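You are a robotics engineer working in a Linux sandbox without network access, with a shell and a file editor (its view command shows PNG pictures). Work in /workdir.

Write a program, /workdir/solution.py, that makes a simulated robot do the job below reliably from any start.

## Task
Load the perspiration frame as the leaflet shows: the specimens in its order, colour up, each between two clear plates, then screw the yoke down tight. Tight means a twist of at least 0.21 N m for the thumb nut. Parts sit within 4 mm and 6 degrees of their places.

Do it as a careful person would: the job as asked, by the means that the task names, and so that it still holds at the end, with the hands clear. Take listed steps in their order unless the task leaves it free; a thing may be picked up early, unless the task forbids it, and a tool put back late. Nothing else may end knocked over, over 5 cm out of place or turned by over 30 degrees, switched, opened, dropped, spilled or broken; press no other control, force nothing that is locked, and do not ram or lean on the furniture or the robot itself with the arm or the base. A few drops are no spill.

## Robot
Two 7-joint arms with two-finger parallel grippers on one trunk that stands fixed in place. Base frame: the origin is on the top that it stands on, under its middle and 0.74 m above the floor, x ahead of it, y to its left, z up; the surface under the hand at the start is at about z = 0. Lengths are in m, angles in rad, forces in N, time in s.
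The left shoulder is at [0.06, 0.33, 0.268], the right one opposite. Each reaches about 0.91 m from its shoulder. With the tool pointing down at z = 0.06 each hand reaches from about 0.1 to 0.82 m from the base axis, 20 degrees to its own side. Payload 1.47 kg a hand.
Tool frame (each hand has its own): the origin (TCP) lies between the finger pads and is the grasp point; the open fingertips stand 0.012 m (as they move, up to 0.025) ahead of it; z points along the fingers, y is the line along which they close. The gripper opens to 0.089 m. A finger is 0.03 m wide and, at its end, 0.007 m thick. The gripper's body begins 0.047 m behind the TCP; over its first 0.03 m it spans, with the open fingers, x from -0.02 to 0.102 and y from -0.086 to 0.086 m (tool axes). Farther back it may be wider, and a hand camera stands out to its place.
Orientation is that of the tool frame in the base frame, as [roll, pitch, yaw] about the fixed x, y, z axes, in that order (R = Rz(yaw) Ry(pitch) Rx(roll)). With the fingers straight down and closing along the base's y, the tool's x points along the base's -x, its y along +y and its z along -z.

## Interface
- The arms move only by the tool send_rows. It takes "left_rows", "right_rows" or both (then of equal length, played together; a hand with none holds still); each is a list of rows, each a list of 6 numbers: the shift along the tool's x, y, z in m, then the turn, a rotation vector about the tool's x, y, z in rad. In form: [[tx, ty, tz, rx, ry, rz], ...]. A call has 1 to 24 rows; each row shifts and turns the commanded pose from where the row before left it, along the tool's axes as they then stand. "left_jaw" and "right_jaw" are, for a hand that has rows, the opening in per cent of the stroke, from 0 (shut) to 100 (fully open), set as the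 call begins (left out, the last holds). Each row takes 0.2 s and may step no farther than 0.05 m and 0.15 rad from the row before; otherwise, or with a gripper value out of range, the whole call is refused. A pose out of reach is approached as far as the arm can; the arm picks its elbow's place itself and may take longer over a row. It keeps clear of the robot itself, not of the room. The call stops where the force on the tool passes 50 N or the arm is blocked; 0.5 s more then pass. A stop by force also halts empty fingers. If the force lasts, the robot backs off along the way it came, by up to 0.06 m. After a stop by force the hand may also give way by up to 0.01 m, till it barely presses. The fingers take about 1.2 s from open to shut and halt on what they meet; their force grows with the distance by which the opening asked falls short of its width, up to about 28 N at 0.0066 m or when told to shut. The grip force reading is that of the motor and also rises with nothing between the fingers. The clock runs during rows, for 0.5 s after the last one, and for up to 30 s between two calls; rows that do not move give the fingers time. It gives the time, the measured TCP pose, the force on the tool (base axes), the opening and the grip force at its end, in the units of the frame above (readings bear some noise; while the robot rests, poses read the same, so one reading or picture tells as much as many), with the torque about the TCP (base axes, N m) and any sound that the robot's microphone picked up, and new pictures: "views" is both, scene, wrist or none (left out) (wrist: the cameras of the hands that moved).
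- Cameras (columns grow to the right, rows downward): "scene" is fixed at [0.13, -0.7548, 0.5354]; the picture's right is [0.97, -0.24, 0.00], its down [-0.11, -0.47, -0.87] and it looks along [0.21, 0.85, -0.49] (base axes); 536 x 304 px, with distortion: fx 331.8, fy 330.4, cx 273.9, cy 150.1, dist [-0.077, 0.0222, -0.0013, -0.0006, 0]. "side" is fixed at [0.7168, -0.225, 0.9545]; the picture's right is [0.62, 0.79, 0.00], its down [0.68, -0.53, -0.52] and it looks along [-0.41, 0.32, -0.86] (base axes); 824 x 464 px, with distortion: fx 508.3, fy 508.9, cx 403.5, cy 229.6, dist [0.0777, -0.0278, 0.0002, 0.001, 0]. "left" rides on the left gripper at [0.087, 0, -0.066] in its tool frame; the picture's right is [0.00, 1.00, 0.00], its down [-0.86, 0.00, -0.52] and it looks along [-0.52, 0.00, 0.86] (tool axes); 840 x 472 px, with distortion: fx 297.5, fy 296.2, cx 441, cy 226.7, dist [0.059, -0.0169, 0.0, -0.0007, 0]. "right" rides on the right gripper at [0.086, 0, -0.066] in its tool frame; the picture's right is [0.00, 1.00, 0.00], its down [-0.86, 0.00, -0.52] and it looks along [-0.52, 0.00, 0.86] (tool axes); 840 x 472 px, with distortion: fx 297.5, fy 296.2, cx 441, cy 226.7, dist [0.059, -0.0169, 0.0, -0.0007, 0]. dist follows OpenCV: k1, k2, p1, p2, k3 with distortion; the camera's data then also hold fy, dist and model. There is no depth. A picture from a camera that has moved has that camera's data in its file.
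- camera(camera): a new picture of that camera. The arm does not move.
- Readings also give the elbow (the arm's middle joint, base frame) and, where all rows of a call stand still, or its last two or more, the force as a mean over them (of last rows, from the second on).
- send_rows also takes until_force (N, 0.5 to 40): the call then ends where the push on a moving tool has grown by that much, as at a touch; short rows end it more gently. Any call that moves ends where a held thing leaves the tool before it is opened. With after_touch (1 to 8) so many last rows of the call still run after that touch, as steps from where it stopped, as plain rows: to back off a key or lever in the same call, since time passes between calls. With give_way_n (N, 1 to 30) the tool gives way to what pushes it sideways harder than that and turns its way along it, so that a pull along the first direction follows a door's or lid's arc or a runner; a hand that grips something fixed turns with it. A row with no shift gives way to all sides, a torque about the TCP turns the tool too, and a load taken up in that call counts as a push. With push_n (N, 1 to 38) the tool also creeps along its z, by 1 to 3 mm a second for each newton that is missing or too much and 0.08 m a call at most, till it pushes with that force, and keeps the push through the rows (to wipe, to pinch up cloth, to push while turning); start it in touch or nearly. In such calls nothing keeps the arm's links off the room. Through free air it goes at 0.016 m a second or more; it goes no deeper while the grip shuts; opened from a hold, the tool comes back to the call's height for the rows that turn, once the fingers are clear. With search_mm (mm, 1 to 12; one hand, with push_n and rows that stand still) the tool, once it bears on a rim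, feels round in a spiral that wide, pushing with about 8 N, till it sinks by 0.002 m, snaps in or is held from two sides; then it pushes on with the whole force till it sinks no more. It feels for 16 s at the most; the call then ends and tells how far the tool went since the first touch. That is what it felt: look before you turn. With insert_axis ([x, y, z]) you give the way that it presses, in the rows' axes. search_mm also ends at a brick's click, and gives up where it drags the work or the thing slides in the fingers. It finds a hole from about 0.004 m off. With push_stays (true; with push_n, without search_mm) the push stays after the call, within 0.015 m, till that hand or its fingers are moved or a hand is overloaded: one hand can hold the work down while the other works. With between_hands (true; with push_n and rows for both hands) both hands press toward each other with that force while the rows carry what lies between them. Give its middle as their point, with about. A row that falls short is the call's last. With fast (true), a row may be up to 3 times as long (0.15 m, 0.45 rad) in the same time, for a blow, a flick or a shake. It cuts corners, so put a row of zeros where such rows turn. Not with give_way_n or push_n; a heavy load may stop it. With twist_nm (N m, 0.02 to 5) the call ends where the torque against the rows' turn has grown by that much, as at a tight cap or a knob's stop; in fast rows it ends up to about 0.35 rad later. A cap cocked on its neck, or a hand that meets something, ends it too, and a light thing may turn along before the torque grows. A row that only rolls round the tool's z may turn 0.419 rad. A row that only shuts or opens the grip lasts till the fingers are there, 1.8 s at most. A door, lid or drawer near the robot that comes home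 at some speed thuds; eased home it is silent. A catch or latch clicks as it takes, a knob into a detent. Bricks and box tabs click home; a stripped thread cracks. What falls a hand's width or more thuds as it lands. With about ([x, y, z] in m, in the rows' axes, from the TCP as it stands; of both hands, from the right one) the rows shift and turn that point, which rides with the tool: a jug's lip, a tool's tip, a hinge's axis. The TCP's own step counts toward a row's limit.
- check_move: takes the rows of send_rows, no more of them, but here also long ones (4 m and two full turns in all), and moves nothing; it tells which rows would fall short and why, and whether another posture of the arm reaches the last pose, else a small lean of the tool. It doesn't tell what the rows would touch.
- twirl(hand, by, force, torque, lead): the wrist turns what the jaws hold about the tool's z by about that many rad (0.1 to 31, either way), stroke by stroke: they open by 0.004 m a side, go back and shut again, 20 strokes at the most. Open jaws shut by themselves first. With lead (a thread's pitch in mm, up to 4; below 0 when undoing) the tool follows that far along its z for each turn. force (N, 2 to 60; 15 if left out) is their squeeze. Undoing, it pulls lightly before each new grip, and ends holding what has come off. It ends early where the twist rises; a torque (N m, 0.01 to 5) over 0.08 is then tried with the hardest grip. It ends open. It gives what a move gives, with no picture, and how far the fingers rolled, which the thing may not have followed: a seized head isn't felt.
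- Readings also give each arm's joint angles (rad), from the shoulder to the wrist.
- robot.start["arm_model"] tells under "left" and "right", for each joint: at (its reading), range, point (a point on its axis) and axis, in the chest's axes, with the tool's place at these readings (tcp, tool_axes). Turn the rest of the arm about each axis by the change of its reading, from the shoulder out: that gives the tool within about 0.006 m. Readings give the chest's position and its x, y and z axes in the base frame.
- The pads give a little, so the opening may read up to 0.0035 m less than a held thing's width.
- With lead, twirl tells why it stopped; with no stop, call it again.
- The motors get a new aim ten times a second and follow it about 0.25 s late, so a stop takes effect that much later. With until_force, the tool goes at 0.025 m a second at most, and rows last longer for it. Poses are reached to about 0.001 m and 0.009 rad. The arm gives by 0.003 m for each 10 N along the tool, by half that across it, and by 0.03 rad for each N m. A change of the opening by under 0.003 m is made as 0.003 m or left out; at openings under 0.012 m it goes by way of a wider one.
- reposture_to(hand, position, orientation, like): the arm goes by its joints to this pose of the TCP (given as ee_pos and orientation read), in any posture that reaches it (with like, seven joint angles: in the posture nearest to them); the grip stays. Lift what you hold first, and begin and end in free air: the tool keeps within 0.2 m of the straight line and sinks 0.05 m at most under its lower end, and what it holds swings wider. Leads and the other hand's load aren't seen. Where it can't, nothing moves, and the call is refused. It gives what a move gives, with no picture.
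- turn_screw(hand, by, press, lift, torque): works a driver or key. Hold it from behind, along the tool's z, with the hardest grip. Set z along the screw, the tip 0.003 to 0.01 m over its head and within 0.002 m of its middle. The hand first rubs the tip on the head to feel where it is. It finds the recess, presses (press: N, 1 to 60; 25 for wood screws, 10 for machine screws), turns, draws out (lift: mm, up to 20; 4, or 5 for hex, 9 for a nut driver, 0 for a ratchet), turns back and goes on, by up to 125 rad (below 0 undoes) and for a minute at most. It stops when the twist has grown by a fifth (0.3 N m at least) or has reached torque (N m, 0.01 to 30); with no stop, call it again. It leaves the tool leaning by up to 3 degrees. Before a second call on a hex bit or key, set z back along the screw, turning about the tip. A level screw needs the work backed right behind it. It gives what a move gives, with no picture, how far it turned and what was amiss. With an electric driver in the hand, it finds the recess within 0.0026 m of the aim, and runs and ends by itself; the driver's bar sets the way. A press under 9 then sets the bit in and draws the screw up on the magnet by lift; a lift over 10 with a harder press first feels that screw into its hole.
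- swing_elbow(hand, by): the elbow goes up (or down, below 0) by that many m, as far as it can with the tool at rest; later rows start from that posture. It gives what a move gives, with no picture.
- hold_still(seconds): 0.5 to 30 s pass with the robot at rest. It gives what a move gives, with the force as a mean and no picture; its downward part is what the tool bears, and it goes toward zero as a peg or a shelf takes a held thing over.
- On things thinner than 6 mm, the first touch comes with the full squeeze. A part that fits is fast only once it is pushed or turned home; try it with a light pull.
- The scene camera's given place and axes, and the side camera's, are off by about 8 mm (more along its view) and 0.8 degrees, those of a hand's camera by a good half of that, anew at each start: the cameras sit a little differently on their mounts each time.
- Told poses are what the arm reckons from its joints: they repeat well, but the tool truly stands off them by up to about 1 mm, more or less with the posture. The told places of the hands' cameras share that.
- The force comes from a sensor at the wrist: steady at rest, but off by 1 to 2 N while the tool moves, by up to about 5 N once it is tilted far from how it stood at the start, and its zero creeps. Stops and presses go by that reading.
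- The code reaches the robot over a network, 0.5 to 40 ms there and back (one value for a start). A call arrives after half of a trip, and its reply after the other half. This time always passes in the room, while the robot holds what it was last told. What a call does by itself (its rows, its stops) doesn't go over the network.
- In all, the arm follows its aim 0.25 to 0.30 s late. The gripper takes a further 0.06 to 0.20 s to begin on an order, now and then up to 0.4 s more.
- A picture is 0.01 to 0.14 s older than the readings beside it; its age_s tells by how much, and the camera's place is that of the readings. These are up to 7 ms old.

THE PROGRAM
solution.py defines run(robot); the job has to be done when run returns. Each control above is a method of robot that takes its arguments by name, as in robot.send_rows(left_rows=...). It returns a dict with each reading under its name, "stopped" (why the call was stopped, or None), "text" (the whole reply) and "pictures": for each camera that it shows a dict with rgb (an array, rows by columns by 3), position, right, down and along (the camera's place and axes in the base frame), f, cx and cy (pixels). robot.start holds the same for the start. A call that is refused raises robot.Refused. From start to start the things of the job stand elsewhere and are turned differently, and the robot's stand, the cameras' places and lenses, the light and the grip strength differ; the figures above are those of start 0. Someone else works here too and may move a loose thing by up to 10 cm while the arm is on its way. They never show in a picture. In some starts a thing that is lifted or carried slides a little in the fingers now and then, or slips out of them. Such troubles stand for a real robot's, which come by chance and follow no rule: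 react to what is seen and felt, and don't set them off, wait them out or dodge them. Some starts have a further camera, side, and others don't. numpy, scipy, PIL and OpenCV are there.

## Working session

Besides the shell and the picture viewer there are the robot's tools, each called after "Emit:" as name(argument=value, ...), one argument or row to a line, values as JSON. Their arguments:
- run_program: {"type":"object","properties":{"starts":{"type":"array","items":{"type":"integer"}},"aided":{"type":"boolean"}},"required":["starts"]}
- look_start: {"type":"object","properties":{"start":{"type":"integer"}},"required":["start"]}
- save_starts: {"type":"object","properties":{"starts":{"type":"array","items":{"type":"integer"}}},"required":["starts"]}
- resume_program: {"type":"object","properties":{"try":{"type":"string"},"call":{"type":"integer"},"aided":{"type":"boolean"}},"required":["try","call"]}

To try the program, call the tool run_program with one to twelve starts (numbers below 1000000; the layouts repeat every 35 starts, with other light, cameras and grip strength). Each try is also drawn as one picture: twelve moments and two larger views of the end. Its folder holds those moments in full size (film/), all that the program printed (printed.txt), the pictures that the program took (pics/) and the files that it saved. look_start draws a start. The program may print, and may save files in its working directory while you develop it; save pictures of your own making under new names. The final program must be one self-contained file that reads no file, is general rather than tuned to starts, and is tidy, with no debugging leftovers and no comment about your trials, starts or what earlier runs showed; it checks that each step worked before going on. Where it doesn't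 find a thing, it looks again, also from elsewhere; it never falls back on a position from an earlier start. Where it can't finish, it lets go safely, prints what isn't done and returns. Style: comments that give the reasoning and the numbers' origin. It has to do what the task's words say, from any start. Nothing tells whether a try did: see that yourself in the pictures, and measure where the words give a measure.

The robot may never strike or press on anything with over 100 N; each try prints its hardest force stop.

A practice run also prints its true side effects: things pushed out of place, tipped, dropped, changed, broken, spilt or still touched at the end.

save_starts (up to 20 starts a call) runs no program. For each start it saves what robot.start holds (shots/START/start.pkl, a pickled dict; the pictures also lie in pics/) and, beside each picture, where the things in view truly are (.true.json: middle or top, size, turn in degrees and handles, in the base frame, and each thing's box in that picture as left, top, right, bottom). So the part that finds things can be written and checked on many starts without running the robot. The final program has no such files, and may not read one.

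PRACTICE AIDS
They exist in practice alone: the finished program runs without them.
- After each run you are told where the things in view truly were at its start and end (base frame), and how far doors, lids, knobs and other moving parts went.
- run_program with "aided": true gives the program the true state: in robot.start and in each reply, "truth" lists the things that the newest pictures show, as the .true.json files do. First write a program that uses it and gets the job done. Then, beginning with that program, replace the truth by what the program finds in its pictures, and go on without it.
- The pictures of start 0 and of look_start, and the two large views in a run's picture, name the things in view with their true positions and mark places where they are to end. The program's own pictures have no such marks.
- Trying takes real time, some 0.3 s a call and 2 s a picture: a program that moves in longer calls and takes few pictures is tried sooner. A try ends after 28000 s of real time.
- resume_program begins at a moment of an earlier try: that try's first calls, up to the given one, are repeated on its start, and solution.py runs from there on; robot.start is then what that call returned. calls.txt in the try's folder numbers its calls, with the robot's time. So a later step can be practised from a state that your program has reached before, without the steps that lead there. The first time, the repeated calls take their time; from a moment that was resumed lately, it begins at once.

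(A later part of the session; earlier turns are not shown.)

Emit:
run_program(
  starts=[224,225,226,227,228,229,230,231,232,233,234,235],
)

```text
start 224: the program ran to its end; ended at 1466 s after 769 calls; force stops 0; side effects: none; picture: runs/065_start224/film.png
truly, at the start (base frame, m): frame base middle [0.254, 0.097, 0.045], turned -135.0 degrees; acrylic plate middle [0.228, 0.32, 0.015], turned 14.0 degrees; webbing specimen middle [0.341, -0.214, 0.013], turned -22.0 degrees; acrylic plate middle [0.207, 0.408, 0.015], turned 14.0 degrees; webbing specimen middle [0.395, -0.078, 0.013], turned -22.0 degrees; acrylic plate middle [0.185, 0.495, 0.015], turned 14.0 degrees; webbing specimen middle [0.314, -0.282, 0.013], turned -22.0 degrees; acrylic plate middle [0.453, 0.388, 0.015], turned -7.0 degrees; webbing specimen middle [0.368, -0.146, 0.013], turned -22.0 degrees; acrylic plate middle [0.464, 0.477, 0.015], turned -7.0 degrees; pressure plate middle [0.442, 0.299, 0.023], turned -7.0 degrees; yoke bar middle [0.419, 0.079, 0.004], turned -60.0 degrees; thumb nut middle [0.191, -0.068, 0.008], turned 96.0 degrees; thumb nut middle [0.131, -0.177, 0.008], turned -113.0 degrees; leaflet middle [0.621, -0.048, 0.133], turned -79.0 degrees; plate rest middle [0.453, 0.388, 0.006], turned -97.0 degrees
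truly, at the end (base frame, m): frame base middle [0.254, 0.097, 0.045], turned -135.0 degrees; acrylic plate middle [0.255, 0.098, 0.039], turned 46.0 degrees; webbing specimen middle [0.255, 0.097, 0.02], turned 46.0 degrees; acrylic plate middle [0.254, 0.096, 0.046], turned -135.0 degrees; webbing specimen middle [0.256, 0.097, 0.028], turned 46.0 degrees; acrylic plate middle [0.255, 0.097, 0.031], turned -135.0 degrees; webbing specimen middle [0.255, 0.097, 0.035], turned 45.0 degrees; acrylic plate middle [0.255, 0.097, 0.024], turned -134.0 degrees; webbing specimen middle [0.255, 0.098, 0.042], turned 45.0 degrees; acrylic plate middle [0.254, 0.098, 0.016], turned -135.0 degrees; pressure plate middle [0.255, 0.097, 0.059], turned -135.0 degrees; yoke bar middle [0.255, 0.097, 0.074], turned -135.0 degrees; thumb nut middle [0.298, 0.142, 0.086], turned 142.0 degrees; thumb nut middle [0.21, 0.053, 0.086], turned 32.0 degrees

start 225: the program ran to its end; ended at 1301 s after 697 calls; force stops 0; side effects: none; picture: runs/065_start225/film.png
truly, at the start (base frame, m): frame base middle [0.181, 0.148, 0.045], turned 159.0 degrees; acrylic plate middle [0.188, 0.343, 0.015], turned -4.0 degrees; webbing specimen middle [0.184, -0.153, 0.013], turned -21.0 degrees; acrylic plate middle [0.194, 0.433, 0.015], turned -4.0 degrees; webbing specimen middle [0.236, -0.016, 0.013], turned -21.0 degrees; acrylic plate middle [0.201, 0.522, 0.015], turned -4.0 degrees; webbing specimen middle [0.159, -0.221, 0.013], turned -21.0 degrees; acrylic plate middle [0.453, 0.453, 0.015], turned 12.0 degrees; webbing specimen middle [0.21, -0.085, 0.013], turned -21.0 degrees; acrylic plate middle [0.433, 0.541, 0.015], turned 12.0 degrees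; pressure plate middle [0.472, 0.365, 0.023], turned 12.0 degrees; yoke bar middle [0.45, 0.064, 0.004], turned -74.0 degrees; thumb nut middle [0.365, -0.221, 0.008], turned 147.0 degrees; thumb nut middle [0.458, 0.239, 0.008], turned -40.0 degrees; leaflet middle [0.646, 0.058, 0.133], turned -92.0 degrees; plate rest middle [0.453, 0.453, 0.006], turned -78.0 degrees
truly, at the end (base frame, m): frame base middle [0.254, 0.125, 0.045], turned 160.0 degrees; acrylic plate middle [0.253, 0.124, 0.046], turned -20.0 degrees; webbing specimen middle [0.254, 0.124, 0.02], turned -20.0 degrees; acrylic plate middle [0.254, 0.125, 0.039], turned 161.0 degrees; webbing specimen middle [0.254, 0.123, 0.028], turned -20.0 degrees; acrylic plate middle [0.253, 0.124, 0.031], turned -20.0 degrees; webbing specimen middle [0.253, 0.125, 0.035], turned -20.0 degrees; acrylic plate middle [0.253, 0.124, 0.024], turned -20.0 degrees; webbing specimen middle [0.254, 0.125, 0.042], turned -19.0 degrees; acrylic plate middle [0.253, 0.124, 0.016], turned -20.0 degrees; pressure plate middle [0.253, 0.124, 0.06], turned -20.0 degrees; yoke bar middle [0.254, 0.124, 0.074], turned -20.0 degrees; thumb nut middle [0.313, 0.103, 0.086], turned -45.0 degrees; thumb nut middle [0.195, 0.146, 0.086], turned -144.0 degrees; plate rest middle [0.453, 0.453, 0.006], turned -78.0 degrees

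start 226: the program ran to its end; ended at 2181 s after 892 calls; force stops 0; side effects: none; picture: runs/065_start226/film.png
truly, at the start (base frame, m): frame base middle [0.294, 0.195, 0.045], turned -54.0 degrees; acrylic plate middle [0.209, 0.404, 0.015], turned -3.0 degrees; webbing specimen middle [0.232, -0.131, 0.013], turned -18.0 degrees; acrylic plate middle [0.213, 0.494, 0.015], turned -3.0 degrees; webbing specimen middle [0.277, 0.008, 0.013], turned -18.0 degrees; acrylic plate middle [0.218, 0.583, 0.015], turned -3.0 degrees; webbing specimen middle [0.21, -0.201, 0.013], turned -18.0 degrees; acrylic plate middle [0.454, 0.474, 0.015], turned -13.0 degrees; webbing specimen middle [0.255, -0.062, 0.013], turned -18.0 degrees; acrylic plate middle [0.474, 0.562, 0.015], turned -13.0 degrees; pressure plate middle [0.434, 0.386, 0.023], turned -13.0 degrees; yoke bar middle [0.096, -0.175, 0.004], turned -105.0 degrees; thumb nut middle [0.45, -0.04, 0.008], turned 113.0 degrees; thumb nut middle [0.38, -0.028, 0.008], turned -173.0 degrees; leaflet middle [0.654, 0.113, 0.133], turned -92.0 degrees; plate rest middle [0.454, 0.474, 0.006], turned -103.0 degrees
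truly, at the end (base frame, m): frame base middle [0.293, 0.195, 0.045], turned -53.0 degrees; acrylic plate middle [0.294, 0.194, 0.046], turned -53.0 degrees; webbing specimen middle [0.293, 0.194, 0.02], turned 127.0 degrees; acrylic plate middle [0.295, 0.194, 0.039], turned -53.0 degrees; webbing specimen middle [0.293, 0.194, 0.028], turned -53.0 degrees; acrylic plate middle [0.294, 0.195, 0.031], turned 126.0 degrees; webbing specimen middle [0.293, 0.195, 0.035], turned 127.0 degrees; acrylic plate middle [0.292, 0.195, 0.024], turned -53.0 degrees; webbing specimen middle [0.292, 0.195, 0.042], turned -54.0 degrees; acrylic plate middle [0.294, 0.194, 0.016], turned -53.0 degrees; pressure plate middle [0.293, 0.195, 0.059], turned -53.0 degrees; yoke bar middle [0.292, 0.195, 0.074], turned -53.0 degrees; thumb nut middle [0.331, 0.145, 0.086], turned -125.0 degrees; thumb nut middle [0.256, 0.245, 0.086], turned -143.0 degrees; plate rest middle [0.213, 0.494, 0.006], turned -93.0 degrees; plate rest middle [0.454, 0.474, 0.006], turned -103.0 degrees
the red specimen has slipped out of the fingers; looking again
the clear plate has slipped out of the fingers; looking again
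the green specimen has slipped out of the fingers; looking again
the yoke has slipped out of the fingers; looking again
the right hand finds no way there; looking again
the frame is not to be seen; looking again
the frame is not to be seen; looking again
the frame is not to be seen; looking again
the frame is not to be seen; looking again
the frame is not to be seen; looking again
the frame is not to be seen; looking again
Stopped: the frame is not to be seen. Not done: tighten the nuts.

start 227: the program ran to its end; ended at 1256 s after 638 calls; force stops 0; side effects: none; picture: runs/065_start227/film.png
truly, at the start (base frame, m): frame base middle [0.315, 0.193, 0.045], turned 73.0 degrees; acrylic plate middle [0.209, 0.416, 0.015], turned -27.0 degrees; webbing specimen middle [0.311, -0.122, 0.013], turned -7.0 degrees; acrylic plate middle [0.25, 0.496, 0.015], turned -27.0 degrees; webbing specimen middle [0.328, 0.023, 0.013], turned -7.0 degrees; acrylic plate middle [0.291, 0.576, 0.015], turned -27.0 degrees; webbing specimen middle [0.302, -0.194, 0.013], turned -7.0 degrees; acrylic plate middle [0.444, 0.516, 0.015], turned 1.0 degrees; webbing specimen middle [0.319, -0.049, 0.013], turned -7.0 degrees; acrylic plate middle [0.443, 0.606, 0.015], turned 1.0 degrees; pressure plate middle [0.445, 0.426, 0.023], turned 1.0 degrees; yoke bar middle [0.443, 0.011, 0.004], turned -112.0 degrees; thumb nut middle [0.479, 0.169, 0.008], turned -25.0 degrees; thumb nut middle [0.221, 0.057, 0.008], turned -94.0 degrees; plate rest middle [0.444, 0.516, 0.006], turned -89.0 degrees; leaflet middle [0.634, 0.163, 0.133], turned -92.0 degrees
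truly, at the end (base frame, m): frame base middle [0.314, 0.193, 0.045], turned 73.0 degrees; acrylic plate middle [0.314, 0.192, 0.046], turned -107.0 degrees; webbing specimen middle [0.315, 0.192, 0.02], turned 73.0 degrees; acrylic plate middle [0.315, 0.193, 0.039], turned -107.0 degrees; webbing specimen middle [0.315, 0.193, 0.028], turned 73.0 degrees; acrylic plate middle [0.315, 0.193, 0.031], turned -106.0 degrees; webbing specimen middle [0.315, 0.193, 0.035], turned 74.0 degrees; acrylic plate middle [0.315, 0.194, 0.024], turned -106.0 degrees; webbing specimen middle [0.316, 0.192, 0.042], turned 73.0 degrees; acrylic plate middle [0.315, 0.192, 0.016], turned -107.0 degrees; pressure plate middle [0.315, 0.193, 0.06], turned -106.0 degrees; yoke bar middle [0.315, 0.193, 0.074], turned -107.0 degrees; thumb nut middle [0.333, 0.253, 0.086], turned -40.0 degrees; thumb nut middle [0.296, 0.133, 0.086], turned 85.0 degrees; plate rest middle [0.444, 0.516, 0.006], turned -89.0 degrees; plate rest middle [0.25, 0.496, 0.006], turned -117.0 degrees

start 228: the program ran to its end; ended at 1211 s after 599 calls; force stops 0; side effects: none; picture: runs/065_start228/film.png
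truly, at the start (base frame, m): frame base middle [0.376, 0.197, 0.045], turned -12.0 degrees; acrylic plate middle [0.283, 0.379, 0.015], turned 9.0 degrees; webbing specimen middle [0.205, -0.125, 0.013], turned -16.0 degrees; acrylic plate middle [0.269, 0.468, 0.015], turned 9.0 degrees; webbing specimen middle [0.247, 0.015, 0.013], turned -16.0 degrees; acrylic plate middle [0.256, 0.557, 0.015], turned 9.0 degrees; webbing specimen middle [0.185, -0.195, 0.013], turned -16.0 degrees; acrylic plate middle [0.455, 0.456, 0.015], turned 17.0 degrees; webbing specimen middle [0.226, -0.055, 0.013], turned -16.0 degrees; acrylic plate middle [0.428, 0.542, 0.015], turned 17.0 degrees; pressure plate middle [0.498, 0.369, 0.023], turned -165.0 degrees; yoke bar middle [0.403, -0.133, 0.004], turned -65.0 degrees; thumb nut middle [0.387, 0.09, 0.008], turned 94.0 degrees; thumb nut middle [0.494, -0.103, 0.008], turned 8.0 degrees; leaflet middle [0.651, 0.08, 0.133], turned -89.0 degrees; plate rest middle [0.455, 0.456, 0.006], turned -73.0 degrees
truly, at the end (base frame, m): frame base middle [0.377, 0.197, 0.045], turned -12.0 degrees; acrylic plate middle [0.376, 0.197, 0.046], turned -12.0 degrees; webbing specimen middle [0.378, 0.196, 0.02], turned 168.0 degrees; acrylic plate middle [0.377, 0.196, 0.039], turned -12.0 degrees; webbing specimen middle [0.377, 0.196, 0.028], turned 168.0 degrees; acrylic plate middle [0.377, 0.197, 0.031], turned -12.0 degrees; webbing specimen middle [0.377, 0.197, 0.035], turned 168.0 degrees; acrylic plate middle [0.377, 0.197, 0.024], turned -12.0 degrees; webbing specimen middle [0.377, 0.197, 0.042], turned 168.0 degrees; acrylic plate middle [0.377, 0.196, 0.016], turned -12.0 degrees; pressure plate middle [0.377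, 0.197, 0.059], turned 168.0 degrees; yoke bar middle [0.376, 0.197, 0.074], turned -12.0 degrees; thumb nut middle [0.316, 0.21, 0.086], turned 35.0 degrees; thumb nut middle [0.438, 0.184, 0.086], turned -124.0 degrees; plate rest middle [0.269, 0.468, 0.006], turned -81.0 degrees; plate rest middle [0.455, 0.455, 0.006], turned -73.0 degrees

start 229: the program ran to its end; ended at 1436 s after 725 calls; force stops 0; side effects: none; picture: runs/065_start229/film.png
truly, at the start (base frame, m): frame base middle [0.284, 0.243, 0.045], turned 77.0 degrees; acrylic plate middle [0.192, 0.411, 0.015], turned 7.0 degrees; webbing specimen middle [0.22, -0.052, 0.013], turned -15.0 degrees; acrylic plate middle [0.181, 0.501, 0.015], turned 7.0 degrees; webbing specimen middle [0.258, 0.089, 0.013], turned -15.0 degrees; acrylic plate middle [0.169, 0.59, 0.015], turned 7.0 degrees; webbing specimen middle [0.201, -0.122, 0.013], turned -15.0 degrees; acrylic plate middle [0.465, 0.535, 0.015], turned -9.0 degrees; webbing specimen middle [0.239, 0.019, 0.013], turned -15.0 degrees; acrylic plate middle [0.48, 0.624, 0.015], turned -9.0 degrees; pressure plate middle [0.45, 0.446, 0.023], turned -9.0 degrees; yoke bar middle [0.437, -0.05, 0.004], turned 104.0 degrees; thumb nut middle [0.467, 0.356, 0.008], turned 16.0 degrees; thumb nut middle [0.382, 0.172, 0.008], turned -94.0 degrees; plate rest middle [0.229, -0.017, 0.006], turned -105.0 degrees; plate rest middle [0.465, 0.535, 0.006], turned -99.0 degrees
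truly, at the end (base frame, m): frame base middle [0.284, 0.243, 0.045], turned 77.0 degrees; acrylic plate middle [0.284, 0.242, 0.039], turned -103.0 degrees; webbing specimen middle [0.284, 0.243, 0.02], turned 76.0 degrees; acrylic plate middle [0.284, 0.242, 0.031], turned -104.0 degrees; webbing specimen middle [0.285, 0.243, 0.028], turned 76.0 degrees; acrylic plate middle [0.284, 0.243, 0.024], turned -104.0 degrees; webbing specimen middle [0.284, 0.243, 0.035], turned 76.0 degrees; acrylic plate middle [0.284, 0.242, 0.016], turned 76.0 degrees; webbing specimen middle [0.285, 0.243, 0.042], turned -103.0 degrees; acrylic plate middle [0.284, 0.243, 0.046], turned -103.0 degrees; pressure plate middle [0.285, 0.244, 0.06], turned -103.0 degrees; yoke bar middle [0.284, 0.243, 0.074], turned 77.0 degrees; thumb nut middle [0.299, 0.304, 0.086], turned 40.0 degrees; thumb nut middle [0.27, 0.182, 0.087], turned 58.0 degrees; plate rest middle [0.465, 0.535, 0.006], turned -99.0 degrees; plate rest middle [0.181, 0.501, 0.006], turned -83.0 degrees

start 230: the program ran to its end; ended at 1225 s after 683 calls; force stops 0; side effects: none; picture: runs/065_start230/film.png
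truly, at the start (base frame, m): frame base middle [0.332, -0.208, 0.045], turned 21.0 degrees; acrylic plate middle [0.197, -0.035, 0.015], turned 6.0 degrees; webbing specimen middle [0.326, -0.52, 0.013], turned 3.0 degrees; acrylic plate middle [0.188, 0.055, 0.015], turned 6.0 degrees; webbing specimen middle [0.319, -0.374, 0.013], turned 3.0 degrees; acrylic plate middle [0.179, 0.144, 0.015], turned 6.0 degrees; webbing specimen middle [0.329, -0.593, 0.013], turned 3.0 degrees; acrylic plate middle [0.429, 0.124, 0.015], turned -7.0 degrees; webbing specimen middle [0.322, -0.447, 0.013], turned 3.0 degrees; acrylic plate middle [0.441, 0.213, 0.015], turned -7.0 degrees; pressure plate middle [0.426, 0.04, 0.023], turned 178.0 degrees; yoke bar middle [0.166, -0.463, 0.004], turned 70.0 degrees; thumb nut middle [0.433, -0.318, 0.008], turned -101.0 degrees; thumb nut middle [0.414, -0.382, 0.008], turned 153.0 degrees; plate rest middle [0.429, 0.124, 0.006], turned -97.0 degrees; leaflet middle [0.636, -0.236, 0.133], turned -87.0 degrees
truly, at the end (base frame, m): frame base middle [0.332, -0.207, 0.045], turned 21.0 degrees; acrylic plate middle [0.333, -0.207, 0.024], turned 21.0 degrees; webbing specimen middle [0.333, -0.206, 0.02], turned 21.0 degrees; acrylic plate middle [0.332, -0.207, 0.016], turned -160.0 degrees; webbing specimen middle [0.332, -0.207, 0.028], turned 21.0 degrees; acrylic plate middle [0.332, -0.208, 0.046], turned -159.0 degrees; webbing specimen middle [0.332, -0.207, 0.035], turned 21.0 degrees; acrylic plate middle [0.332, -0.207, 0.031], turned -159.0 degrees; webbing specimen middle [0.333, -0.207, 0.042], turned 21.0 degrees; acrylic plate middle [0.332, -0.206, 0.039], turned 21.0 degrees; pressure plate middle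 [0.332, -0.207, 0.06], turned 21.0 degrees; yoke bar middle [0.332, -0.207, 0.075], turned 21.0 degrees; thumb nut middle [0.39, -0.185, 0.086], turned -6.0 degrees; thumb nut middle [0.273, -0.23, 0.087], turned 133.0 degrees; plate rest middle [0.324, -0.484, 0.006], turned -87.0 degrees

start 231: the program ran to its end; ended at 1289 s after 735 calls; force stops 1, the hardest at 50 N; side effects: none; picture: runs/065_start231/film.png
truly, at the start (base frame, m): frame base middle [0.239, 0.262, 0.045], turned -72.0 degrees; acrylic plate middle [0.197, 0.446, 0.015], turned -13.0 degrees; webbing specimen middle [0.38, -0.04, 0.013], turned -3.0 degrees; acrylic plate middle [0.217, 0.533, 0.015], turned -13.0 degrees; webbing specimen middle [0.388, 0.106, 0.013], turned -3.0 degrees; acrylic plate middle [0.237, 0.621, 0.015], turned -13.0 degrees; webbing specimen middle [0.375, -0.113, 0.013], turned -3.0 degrees; acrylic plate middle [0.443, 0.497, 0.015], turned -6.0 degrees; webbing specimen middle [0.384, 0.033, 0.013], turned -3.0 degrees; acrylic plate middle [0.452, 0.586, 0.015], turned -6.0 degrees; pressure plate middle [0.433, 0.407, 0.023], turned -6.0 degrees; yoke bar middle [0.367, 0.258, 0.004], turned 92.0 degrees; thumb nut middle [0.484, 0.195, 0.008], turned -31.0 degrees; thumb nut middle [0.541, -0.103, 0.008], turned 80.0 degrees; plate rest middle [0.382, -0.004, 0.006], turned -93.0 degrees; plate rest middle [0.217, 0.533, 0.006], turned -103.0 degrees
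truly, at the end (base frame, m): frame base middle [0.269, 0.194, 0.045], turned -100.0 degrees; acrylic plate middle [0.27, 0.195, 0.046], turned -100.0 degrees; webbing specimen middle [0.268, 0.193, 0.02], turned 80.0 degrees; acrylic plate middle [0.269, 0.195, 0.039], turned -100.0 degrees; webbing specimen middle [0.269, 0.193, 0.028], turned 80.0 degrees; acrylic plate middle [0.269, 0.194, 0.031], turned -100.0 degrees; webbing specimen middle [0.269, 0.193, 0.035], turned 80.0 degrees; acrylic plate middle [0.268, 0.195, 0.024], turned -100.0 degrees; webbing specimen middle [0.269, 0.193, 0.042], turned 80.0 degrees; acrylic plate middle [0.269, 0.193, 0.016], turned -100.0 degrees; pressure plate middle [0.269, 0.193, 0.06], turned 80.0 degrees; yoke bar middle [0.269, 0.194, 0.074], turned 80.0 degrees; thumb nut middle [0.28, 0.256, 0.086], turned -97.0 degrees; thumb nut middle [0.258, 0.133, 0.086], turned -99.0 degrees; plate rest middle [0.217, 0.533, 0.006], turned -103.0 degrees; plate rest middle [0.443, 0.497, 0.006], turned -96.0 degrees

start 232: the program ran to its end; ended at 1571 s after 784 calls; force stops 0; side effects: none; picture: runs/065_start232/film.png
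truly, at the start (base frame, m): frame base middle [0.434, -0.002, 0.045], turned 3.0 degrees; acrylic plate middle [0.598, 0.172, 0.015], turned -88.0 degrees; webbing specimen middle [0.145, 0.15, 0.013], turned -65.0 degrees; acrylic plate middle [0.688, 0.176, 0.015], turned -88.0 degrees; webbing specimen middle [0.276, 0.213, 0.013], turned -65.0 degrees; acrylic plate middle [0.777, 0.18, 0.015], turned -88.0 degrees; webbing specimen middle [0.079, 0.118, 0.013], turned -65.0 degrees; acrylic plate middle [0.712, -0.113, 0.015], turned -100.0 degrees; webbing specimen middle [0.21, 0.181, 0.013], turned -65.0 degrees; acrylic plate middle [0.8, -0.128, 0.015], turned -100.0 degrees; pressure plate middle [0.623, -0.097, 0.023], turned -100.0 degrees; yoke bar middle [0.368, -0.132, 0.004], turned 23.0 degrees; thumb nut middle [0.211, -0.064, 0.008], turned 78.0 degrees; thumb nut middle [0.476, 0.114, 0.008], turned 47.0 degrees; leaflet middle [0.382, -0.306, 0.133], turned -178.0 degrees; plate rest middle [0.177, 0.165, 0.006], turned -155.0 degrees
truly, at the end (base frame, m): frame base middle [0.433, -0.002, 0.045], turned 3.0 degrees; acrylic plate middle [0.432, -0.002, 0.016], turned -178.0 degrees; webbing specimen middle [0.433, -0.002, 0.02], turned 3.0 degrees; acrylic plate middle [0.432, -0.001, 0.031], turned -177.0 degrees; webbing specimen middle [0.433, -0.002, 0.028], turned -178.0 degrees; acrylic plate middle [0.434, -0.002, 0.039], turned -178.0 degrees; webbing specimen middle [0.434, -0.002, 0.035], turned 3.0 degrees; acrylic plate middle [0.432, -0.002, 0.024], turned 3.0 degrees; webbing specimen middle [0.434, -0.002, 0.042], turned 3.0 degrees; acrylic plate middle [0.432, -0.002, 0.046], turned 3.0 degrees; pressure plate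 middle [0.433, -0.002, 0.06], turned 3.0 degrees; yoke bar middle [0.434, -0.002, 0.075], turned 3.0 degrees; thumb nut middle [0.371, -0.005, 0.087], turned 26.0 degrees; thumb nut middle [0.496, 0.001, 0.086], turned 112.0 degrees; leaflet middle [0.382, -0.306, 0.133], turned -178.0 degrees
the right hand finds no way there; looking again

start 233: the program ran to its end; ended at 1983 s after 1036 calls; force stops 0; side effects: none; picture: runs/065_start233/film.png
truly, at the start (base frame, m): frame base middle [0.233, 0.066, 0.045], turned 0.0 degrees; acrylic plate middle [0.248, 0.204, 0.015], turned 8.0 degrees; webbing specimen middle [0.241, -0.341, 0.013], turned 26.0 degrees; acrylic plate middle [0.235, 0.293, 0.015], turned 8.0 degrees; webbing specimen middle [0.177, -0.21, 0.013], turned 26.0 degrees; acrylic plate middle [0.222, 0.382, 0.015], turned 8.0 degrees; webbing specimen middle [0.273, -0.407, 0.013], turned 26.0 degrees; acrylic plate middle [0.465, 0.258, 0.015], turned 1.0 degrees; webbing specimen middle [0.209, -0.276, 0.013], turned 26.0 degrees; acrylic plate middle [0.463, 0.348, 0.015], turned 1.0 degrees; pressure plate middle [0.467, 0.168, 0.023], turned 1.0 degrees; yoke bar middle [0.429, -0.164, 0.004], turned 163.0 degrees; thumb nut middle [0.331, -0.087, 0.008], turned 130.0 degrees; thumb nut middle [0.363, -0.267, 0.008], turned 66.0 degrees; leaflet middle [0.646, -0.048, 0.133], turned -88.0 degrees; plate rest middle [0.225, -0.309, 0.006], turned -64.0 degrees
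truly, at the end (base frame, m): frame base middle [0.233, 0.066, 0.045], turned -1.0 degrees; acrylic plate middle [0.233, 0.066, 0.031], turned 0.0 degrees; webbing specimen middle [0.232, 0.065, 0.02], turned -1.0 degrees; acrylic plate middle [0.232, 0.067, 0.039], turned -1.0 degrees; webbing specimen middle [0.233, 0.063, 0.028], turned -1.0 degrees; acrylic plate middle [0.234, 0.066, 0.046], turned 179.0 degrees; webbing specimen middle [0.234, 0.067, 0.035], turned 0.0 degrees; acrylic plate middle [0.233, 0.065, 0.016], turned -1.0 degrees; webbing specimen middle [0.233, 0.066, 0.042], turned 179.0 degrees; acrylic plate middle [0.232, 0.065, 0.024], turned -1.0 degrees; pressure plate middle [0.233, 0.066, 0.059], turned -1.0 degrees; yoke bar middle [0.232, 0.066, 0.074], turned 179.0 degrees; thumb nut middle [0.295, 0.065, 0.086], turned 148.0 degrees; thumb nut middle [0.17, 0.067, 0.086], turned -53.0 degrees
the clear plate has slipped out of the fingers; looking again
the blue specimen has slipped out of the fingers; looking again
the clear plate has slipped out of the fingers; looking again
the clear plate has slipped out of the fingers; looking again
the clear plate has slipped out of the fingers; looking again
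the pressure plate has slipped out of the fingers; looking again

start 234: the program ran to its end; ended at 1706 s after 798 calls; force stops 0; side effects: none; picture: runs/065_start234/film.png
truly, at the start (base frame, m): frame base middle [0.207, -0.19, 0.045], turned 176.0 degrees; acrylic plate middle [0.154, -0.024, 0.015], turned -9.0 degrees; webbing specimen middle [0.258, -0.482, 0.013], turned -21.0 degrees; acrylic plate middle [0.168, 0.064, 0.015], turned -9.0 degrees; webbing specimen middle [0.309, -0.345, 0.013], turned -21.0 degrees; acrylic plate middle [0.182, 0.153, 0.015], turned -9.0 degrees; webbing specimen middle [0.232, -0.55, 0.013], turned -21.0 degrees; acrylic plate middle [0.459, 0.083, 0.015], turned 3.0 degrees; webbing specimen middle [0.283, -0.414, 0.013], turned -21.0 degrees; acrylic plate middle [0.454, 0.173, 0.015], turned 3.0 degrees; pressure plate middle [0.455, -0.023, 0.023], turned 61.0 degrees; yoke bar middle [0.408, -0.237, 0.004], turned -94.0 degrees; thumb nut middle [0.443, -0.375, 0.008], turned -89.0 degrees; thumb nut middle [0.411, -0.531, 0.008], turned -4.0 degrees; plate rest middle [0.27, -0.448, 0.006], turned -111.0 degrees; plate rest middle [0.168, 0.064, 0.006], turned -99.0 degrees
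truly, at the end (base frame, m): frame base middle [0.265, -0.144, 0.045], turned -156.0 degrees; acrylic plate middle [0.265, -0.144, 0.031], turned 24.0 degrees; webbing specimen middle [0.266, -0.144, 0.02], turned -155.0 degrees; acrylic plate middle [0.265, -0.144, 0.024], turned -155.0 degrees; webbing specimen middle [0.265, -0.143, 0.028], turned 25.0 degrees; acrylic plate middle [0.265, -0.143, 0.046], turned 24.0 degrees; webbing specimen middle [0.266, -0.143, 0.035], turned -156.0 degrees; acrylic plate middle [0.266, -0.144, 0.016], turned 24.0 degrees; webbing specimen middle [0.266, -0.143, 0.042], turned 24.0 degrees; acrylic plate middle [0.265, -0.143, 0.039], turned -156.0 degrees; pressure plate middle [0.266, -0.144, 0.06], turned 24.0 degrees; yoke bar middle [0.265, -0.144, 0.075], turned 24.0 degrees; thumb nut middle [0.322, -0.118, 0.086], turned 120.0 degrees; thumb nut middle [0.208, -0.17, 0.086], turned 65.0 degrees; plate rest middle [0.27, -0.448, 0.006], turned -111.0 degrees
the clear plate has slipped out of the fingers; looking again
the clear plate has slipped out of the fingers; looking again
the clear plate has slipped out of the fingers; looking again
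the clear plate has slipped out of the fingers; looking again

start 235: the program ran to its end; ended at 1664 s after 856 calls; force stops 0; side effects: none; picture: runs/065_start235/film.png
truly, at the start (base frame, m): frame base middle [0.288, 0.217, 0.045], turned -86.0 degrees; acrylic plate middle [0.205, 0.388, 0.015], turned 6.0 degrees; webbing specimen middle [0.181, -0.134, 0.013], turned -20.0 degrees; acrylic plate middle [0.196, 0.478, 0.015], turned 6.0 degrees; webbing specimen middle [0.23, 0.003, 0.013], turned -20.0 degrees; acrylic plate middle [0.187, 0.568, 0.015], turned 6.0 degrees; webbing specimen middle [0.156, -0.203, 0.013], turned -20.0 degrees; acrylic plate middle [0.442, 0.514, 0.015], turned -8.0 degrees; webbing specimen middle [0.205, -0.065, 0.013], turned -20.0 degrees; acrylic plate middle [0.455, 0.603, 0.015], turned -8.0 degrees; pressure plate middle [0.429, 0.425, 0.023], turned -8.0 degrees; yoke bar middle [0.441, 0.131, 0.004], turned 118.0 degrees; thumb nut middle [0.454, 0.253, 0.008], turned -33.0 degrees; thumb nut middle [0.4, -0.136, 0.008], turned 77.0 degrees; plate rest middle [0.442, 0.514, 0.006], turned -98.0 degrees; leaflet middle [0.643, 0.129, 0.133], turned -86.0 degrees
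truly, at the end (base frame, m): frame base middle [0.287, 0.217, 0.045], turned -86.0 degrees; acrylic plate middle [0.288, 0.217, 0.046], turned -86.0 degrees; webbing specimen middle [0.287, 0.216, 0.02], turned 94.0 degrees; acrylic plate middle [0.288, 0.218, 0.039], turned 94.0 degrees; webbing specimen middle [0.289, 0.218, 0.028], turned 94.0 degrees; acrylic plate middle [0.288, 0.217, 0.031], turned -86.0 degrees; webbing specimen middle [0.29, 0.217, 0.035], turned -87.0 degrees; acrylic plate middle [0.288, 0.216, 0.024], turned -86.0 degrees; webbing specimen middle [0.287, 0.217, 0.042], turned 93.0 degrees; acrylic plate middle [0.288, 0.216, 0.016], turned -86.0 degrees; pressure plate middle [0.288, 0.217, 0.06], turned -86.0 degrees; yoke bar middle [0.287, 0.218, 0.074], turned 94.0 degrees; thumb nut middle [0.283, 0.28, 0.086], turned 147.0 degrees; thumb nut middle [0.292, 0.155, 0.086], turned -129.0 degrees; plate rest middle [0.442, 0.514, 0.006], turned -98.0 degrees; plate rest middle [0.196, 0.478, 0.006], turned -84.0 degrees
the red specimen has slipped out of the fingers; looking again
the red specimen has slipped out of the fingers; looking again
the clear plate has slipped out of the fingers; looking again
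the green specimen has slipped out of the fingers; looking again
```

View /workdir/runs/065_start226/film.png

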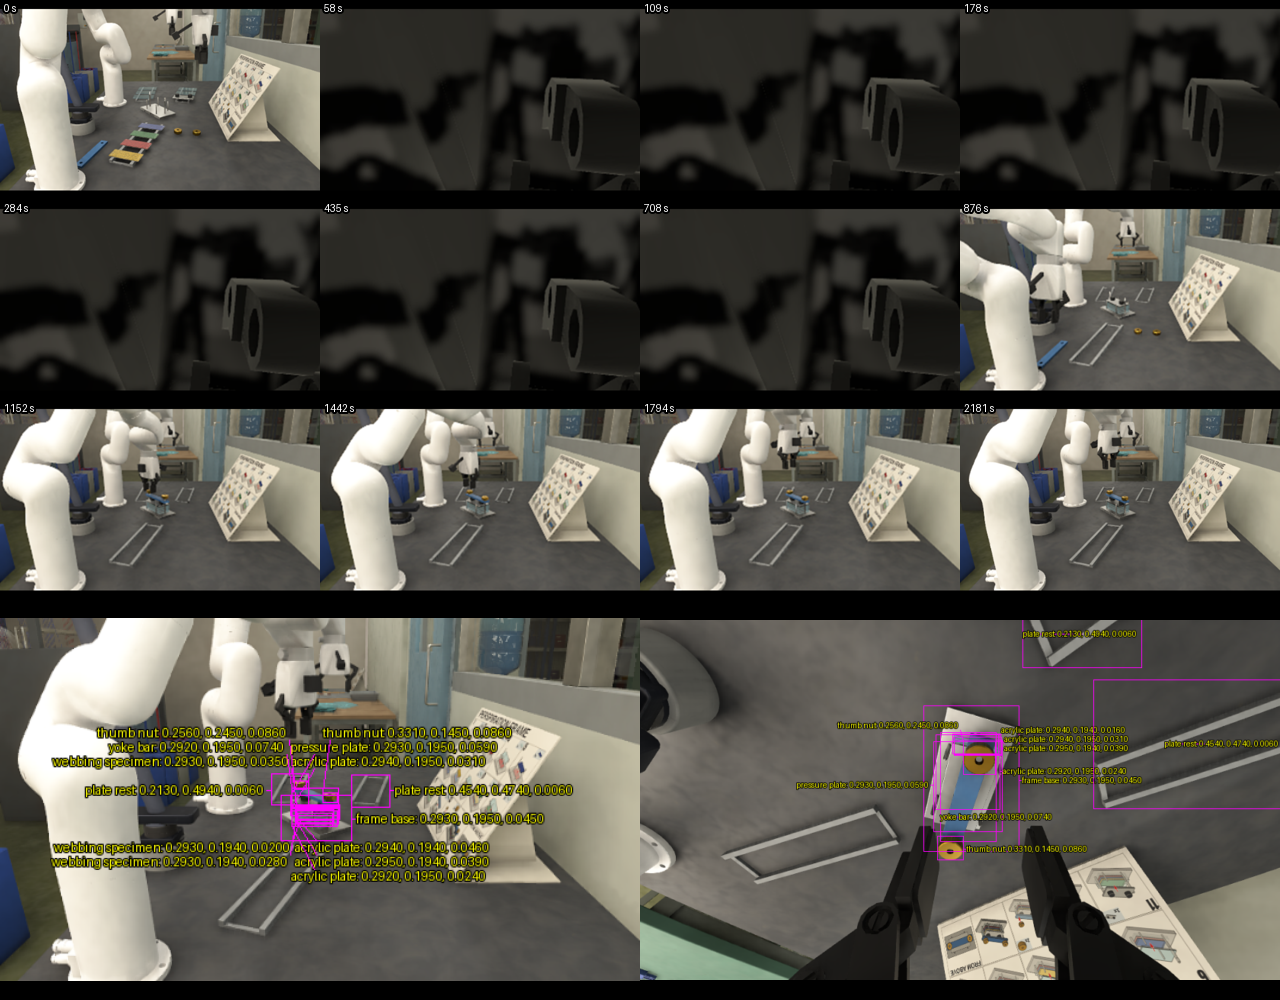

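```bash
cd /workdir && ls runs/065_start226 && ls runs/065_start226/pics | tail -30 && tail -150 runs/065_start226/calls.txt | cut -c1-170 | awk 'NR%2==0' | head -80; grep -n -i "stop" runs/065_start231/calls.txt | head; ls tools
```

```text
calls.txt
film
film.png
pics
printed.txt
solution.py
707_right.json
707_right.png
714_right.json
714_right.png
725_right.json
725_right.png
728_right.json
728_right.png
736_right.json
736_right.png
746_right.json
746_right.png
762_right.json
762_right.png
772_right.json
772_right.png
782_right.json
782_right.png
791_right.json
791_right.png
800_right.json
800_right.png
808_right.json
808_right.png
818_right.json
818_right.png
826_right.json
826_right.png
835_right.json
835_right.png
744 1410.8 s check_move
746 1412.5 s check_move
748 1416.2 s camera
750 1419.3 s send_rows
752 1428.0 s check_move
754 1430.6 s check_move
756 1441.7 s send_rows
758 1442.9 s send_rows
760 1453.6 s twirl
762 1454.7 s send_rows
764 1459.0 s send_rows
766 1460.2 s send_rows
768 1482.9 s twirl
770 1484.0 s send_rows
772 1492.0 s send_rows
774 1495.8 s camera
776 1498.9 s send_rows
778 1516.0 s check_move
780 1525.5 s send_rows
782 1537.8 s send_rows
784 1548.4 s send_rows
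786 1560.6 s send_rows
788 1569.7 s send_rows
790 1583.3 s send_rows
792 1594.8 s send_rows
794 1605.5 s send_rows
796 1616.7 s send_rows
798 1627.2 s send_rows
800 1640.6 s send_rows
802 1652.4 s send_rows
804 1665.2 s send_rows
806 1677.9 s send_rows
808 1690.4 s send_rows
810 1700.2 s send_rows
812 1711.9 s send_rows
814 1721.5 s send_rows
816 1733.6 s send_rows
818 1742.5 s send_rows
820 1755.3 s send_rows
822 1766.3 s send_rows
824 1777.9 s send_rows
826 1789.2 s send_rows
828 1802.1 s send_rows
830 1811.8 s send_rows
832 1828.1 s send_rows
834 1837.7 s send_rows
836 1850.8 s send_rows
838 1864.8 s send_rows
840 1878.7 s send_rows
842 1888.1 s send_rows
844 1904.9 s send_rows
846 1916.0 s send_rows
848 1927.6 s send_rows
850 1938.4 s send_rows
852 1952.9 s send_rows
854 1963.3 s send_rows
856 1972.9 s send_rows
858 1981.9 s send_rows
860 1992.0 s send_rows
862 2003.8 s send_rows
864 2016.4 s send_rows
866 2027.7 s send_rows
868 2039.3 s send_rows
870 2047.8 s send_rows
872 2057.4 s send_rows
874 2069.5 s send_rows
876 2081.1 s send_rows
878 2090.6 s send_rows
880 2105.8 s send_rows
882 2119.0 s send_rows
884 2135.1 s send_rows
886 2147.5 s send_rows
888 2160.1 s send_rows
890 2170.0 s send_rows
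892 2180.9 s send_rows
allt.pkl
leafpics.py
lg.sh
lint.py
mont.py
overview.py
racks.py
repo.py
res.sh
stackpics.py
sub.py
sumr.py
```

```bash
cd /workdir && sed -n 690,782p runs/065_start226/calls.txt | awk '{printf "%s:%s:%s  ", $1,$2,$4} END{print ""}'; cat runs/065_start226/printed.txt; grep -n "frame is not to be seen" -r dev/*.py; grep -n "def " dev/p3_job.py
```

```text
690:1080.8:camera  691:1082.0:send_rows  692:1084.0:send_rows  693:1151.7:twirl  694:1151.7:check_move  695:1152.8:send_rows  696:1154.2:check_move  697:1154.2:check_move  698:1154.2:check_move  699:1154.3:check_move  700:1155.8:check_move  701:1159.5:send_rows  702:1163.4:reposture_to  703:1164.6:check_move  704:1168.3:send_rows  705:1168.3:camera  706:1169.5:send_rows  707:1171.5:send_rows  708:1215.8:twirl  709:1215.8:check_move  710:1216.9:send_rows  711:1217.6:check_move  712:1223.0:send_rows  713:1224.3:send_rows  714:1224.3:camera  715:1225.5:send_rows  716:1227.4:send_rows  717:1287.5:twirl  718:1287.5:check_move  719:1288.7:send_rows  720:1289.2:check_move  721:1294.6:send_rows  722:1297.1:send_rows  723:1297.1:camera  724:1298.3:send_rows  725:1300.2:send_rows  726:1367.0:twirl  727:1367.0:check_move  728:1368.2:send_rows  729:1368.8:check_move  730:1372.5:send_rows  731:1372.5:camera  732:1373.7:send_rows  733:1375.7:send_rows  734:1384.3:twirl  735:1384.3:check_move  736:1385.5:send_rows  737:1387.2:check_move  738:1393.4:send_rows  739:1398.7:send_rows  740:1398.7:camera  741:1399.9:send_rows  742:1401.8:send_rows  743:1410.8:twirl  744:1410.8:check_move  745:1412.0:send_rows  746:1412.5:check_move  747:1416.2:send_rows  748:1416.2:camera  749:1417.4:send_rows  750:1419.3:send_rows  751:1428.0:twirl  752:1428.0:check_move  753:1429.2:send_rows  754:1430.6:check_move  755:1436.4:send_rows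  756:1441.7:send_rows  757:1441.8:camera  758:1442.9:send_rows  759:1444.9:send_rows  760:1453.6:twirl  761:1453.6:check_move  762:1454.7:send_rows  763:1455.2:check_move  764:1459.0:send_rows  765:1459.0:camera  766:1460.2:send_rows  767:1462.1:send_rows  768:1482.9:twirl  769:1482.9:check_move  770:1484.0:send_rows  771:1485.9:check_move  772:1492.0:send_rows  773:1495.8:send_rows  774:1495.8:camera  775:1496.9:send_rows  776:1498.9:send_rows  777:1516.0:twirl  778:1516.0:check_move  779:1517.2:send_rows  780:1525.5:send_rows  781:1532.8:send_rows  782:1537.8:send_rows  
the red specimen has slipped out of the fingers; looking again
the clear plate has slipped out of the fingers; looking again
the green specimen has slipped out of the fingers; looking again
the yoke has slipped out of the fingers; looking again
the right hand finds no way there; looking again
the frame is not to be seen; looking again
the frame is not to be seen; looking again
the frame is not to be seen; looking again
the frame is not to be seen; looking again
the frame is not to be seen; looking again
the frame is not to be seen; looking again
Stopped: the frame is not to be seen. Not done: tighten the nuts.
dev/p3_job.py:295:        raise Trouble("the frame is not to be seen")
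14:def nut_turns(x):
19:def on_edge(point, yaw, lean, gap):
26:def pinch(part, turn, along=0.0, roll=0.0, pitch=0.0, lean=0.0):
39:def drawn_back(tool, distance):
43:def way_down(arm, tool):
50:    def __init__(self, robot):
67:    def level(self, count):
73:    def stack(self):
77:    def deck(self):
82:    def load_boxes(self, frame):
92:    def ground(self, points, parts=()):
103:    def look(self, arm):
106:    def look_around(self, x, y):
120:    def views_of(self, arm, point, height=0.27):
139:    def handiest(self, point):
143:    def note(self, view, middle, reach):
156:    def known(self, kind):
164:    def hunt(self, kind, near=None):
182:    def survey(self):
205:    def read_leaflet(self):
226:    def frames_in(self, view):
231:    def calibrate(self, arm):
271:    def set_frame(self, pose):
275:    def check_frame(self, *views, guess=None, reach=0.006):
288:    def find_frame(self):
297:    def find_fallen(self, kind, place, hints=()):
341:    def is_seated(self, part, within=0.003):
348:    def feel_stack(self):
363:    def go(self, arm, options, gap=None):
367:    def strain(self, arm, point):
377:    def serves(self, arm):
382:    def go_to_turn(self, arm, ways, gap=None):
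391:    def elbow_room(self, tool, gap):
401:    def lift(self, arm, z=TRAVEL_Z):
412:    def let_go(self, arm, kind):
417:    def free_hand(self, arm):
435:    def holds_for(self, part):
492:    def approach(self, kind):
495:        def effort(choice):
515:    def size_up(self, arm, part, reach):
534:    def pick(self, arm, part, hold):
567:    def edge_holds(self, part, gap):
594:    def pluck(self, part):
618:    def fetch(self, kind):
663:    def look_again(self, part):
674:    def free_room(self, place):
682:    def bare_spots(self, arm, room):
699:    def put_down(self, arm, tool):
711:    def set_aside(self, arm, overturned=False):
733:    def turn_over(self, arm):
781:    def drag(self, arm, tool, goal):
794:    def shove(self, part, goal):
808:    def pull_clear(self, part):
819:        def hindrance(shift):
835:    def draw_near(self, part):
868:    def slide(self, arm, part, shift, inward, on_rails):
915:    def hemmed_in(self, frame):
921:    def towed(self, x, way):
929:    def tows(self):
949:    def make_room(self):
989:    def measure_load(self, view):
1006:    def over_frame(self, arm, x):
1026:    def ease_down(self, arm, seat, rims):
1060:    def seat(self, arm):
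1075:    def unlay(self, pose=None):
1082:    def inspect(self, arm):
1107:    def lay(self):
1130:    def recover(self, trouble):
1147:    def start_nut(self, x):
1169:    def turn_nut(self, arm, x, angle, torque):
1182:    def grip_nut(self, x):
1204:    def screw_down(self):
1230:    def step(self):
1247:    def work(self):
1268:    def withdraw(self):
1277:    def left_undone(self):
```

```bash
cd /workdir && sed -n '/def screw_on/,$p' dev/p3_job.py | head -330; cat tools/res.sh tools/mont.py | head -60
```

```text
# res.sh RUN KEY "x,y,z"
cd /workdir; sed "s/PLACE/[$3]/" dev/r9.tpl > dev/r9.py; python3 dev/resume.py runs/$1 $2 r9.py | tail -n +2
import sys,cv2,numpy as np
def mont(ims,n,out,scale=1.0):
    ims=[cv2.resize(i,None,fx=scale,fy=scale,interpolation=cv2.INTER_AREA if scale<1 else cv2.INTER_CUBIC) if scale!=1 else i for i in ims]
    h=max(i.shape[0] for i in ims);w=max(i.shape[1] for i in ims)
    ims=[cv2.copyMakeBorder(i,0,h-i.shape[0],0,w-i.shape[1],cv2.BORDER_CONSTANT) for i in ims]
    while len(ims)%n: ims.append(np.zeros_like(ims[0]))
    cv2.imwrite(out,np.vstack([np.hstack(ims[i:i+n]) for i in range(0,len(ims),n)]))
if __name__=='__main__':
    out,n,scale=sys.argv[1],int(sys.argv[2]),float(sys.argv[3])
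    ims=[]
    for f in sys.argv[4:]:
        im=cv2.imread(f); cv2.putText(im,f.split('/')[-1][:-4],(5,18),0,0.6,(0,255,255),2); ims.append(im)
    mont(ims,n,out,scale)
```

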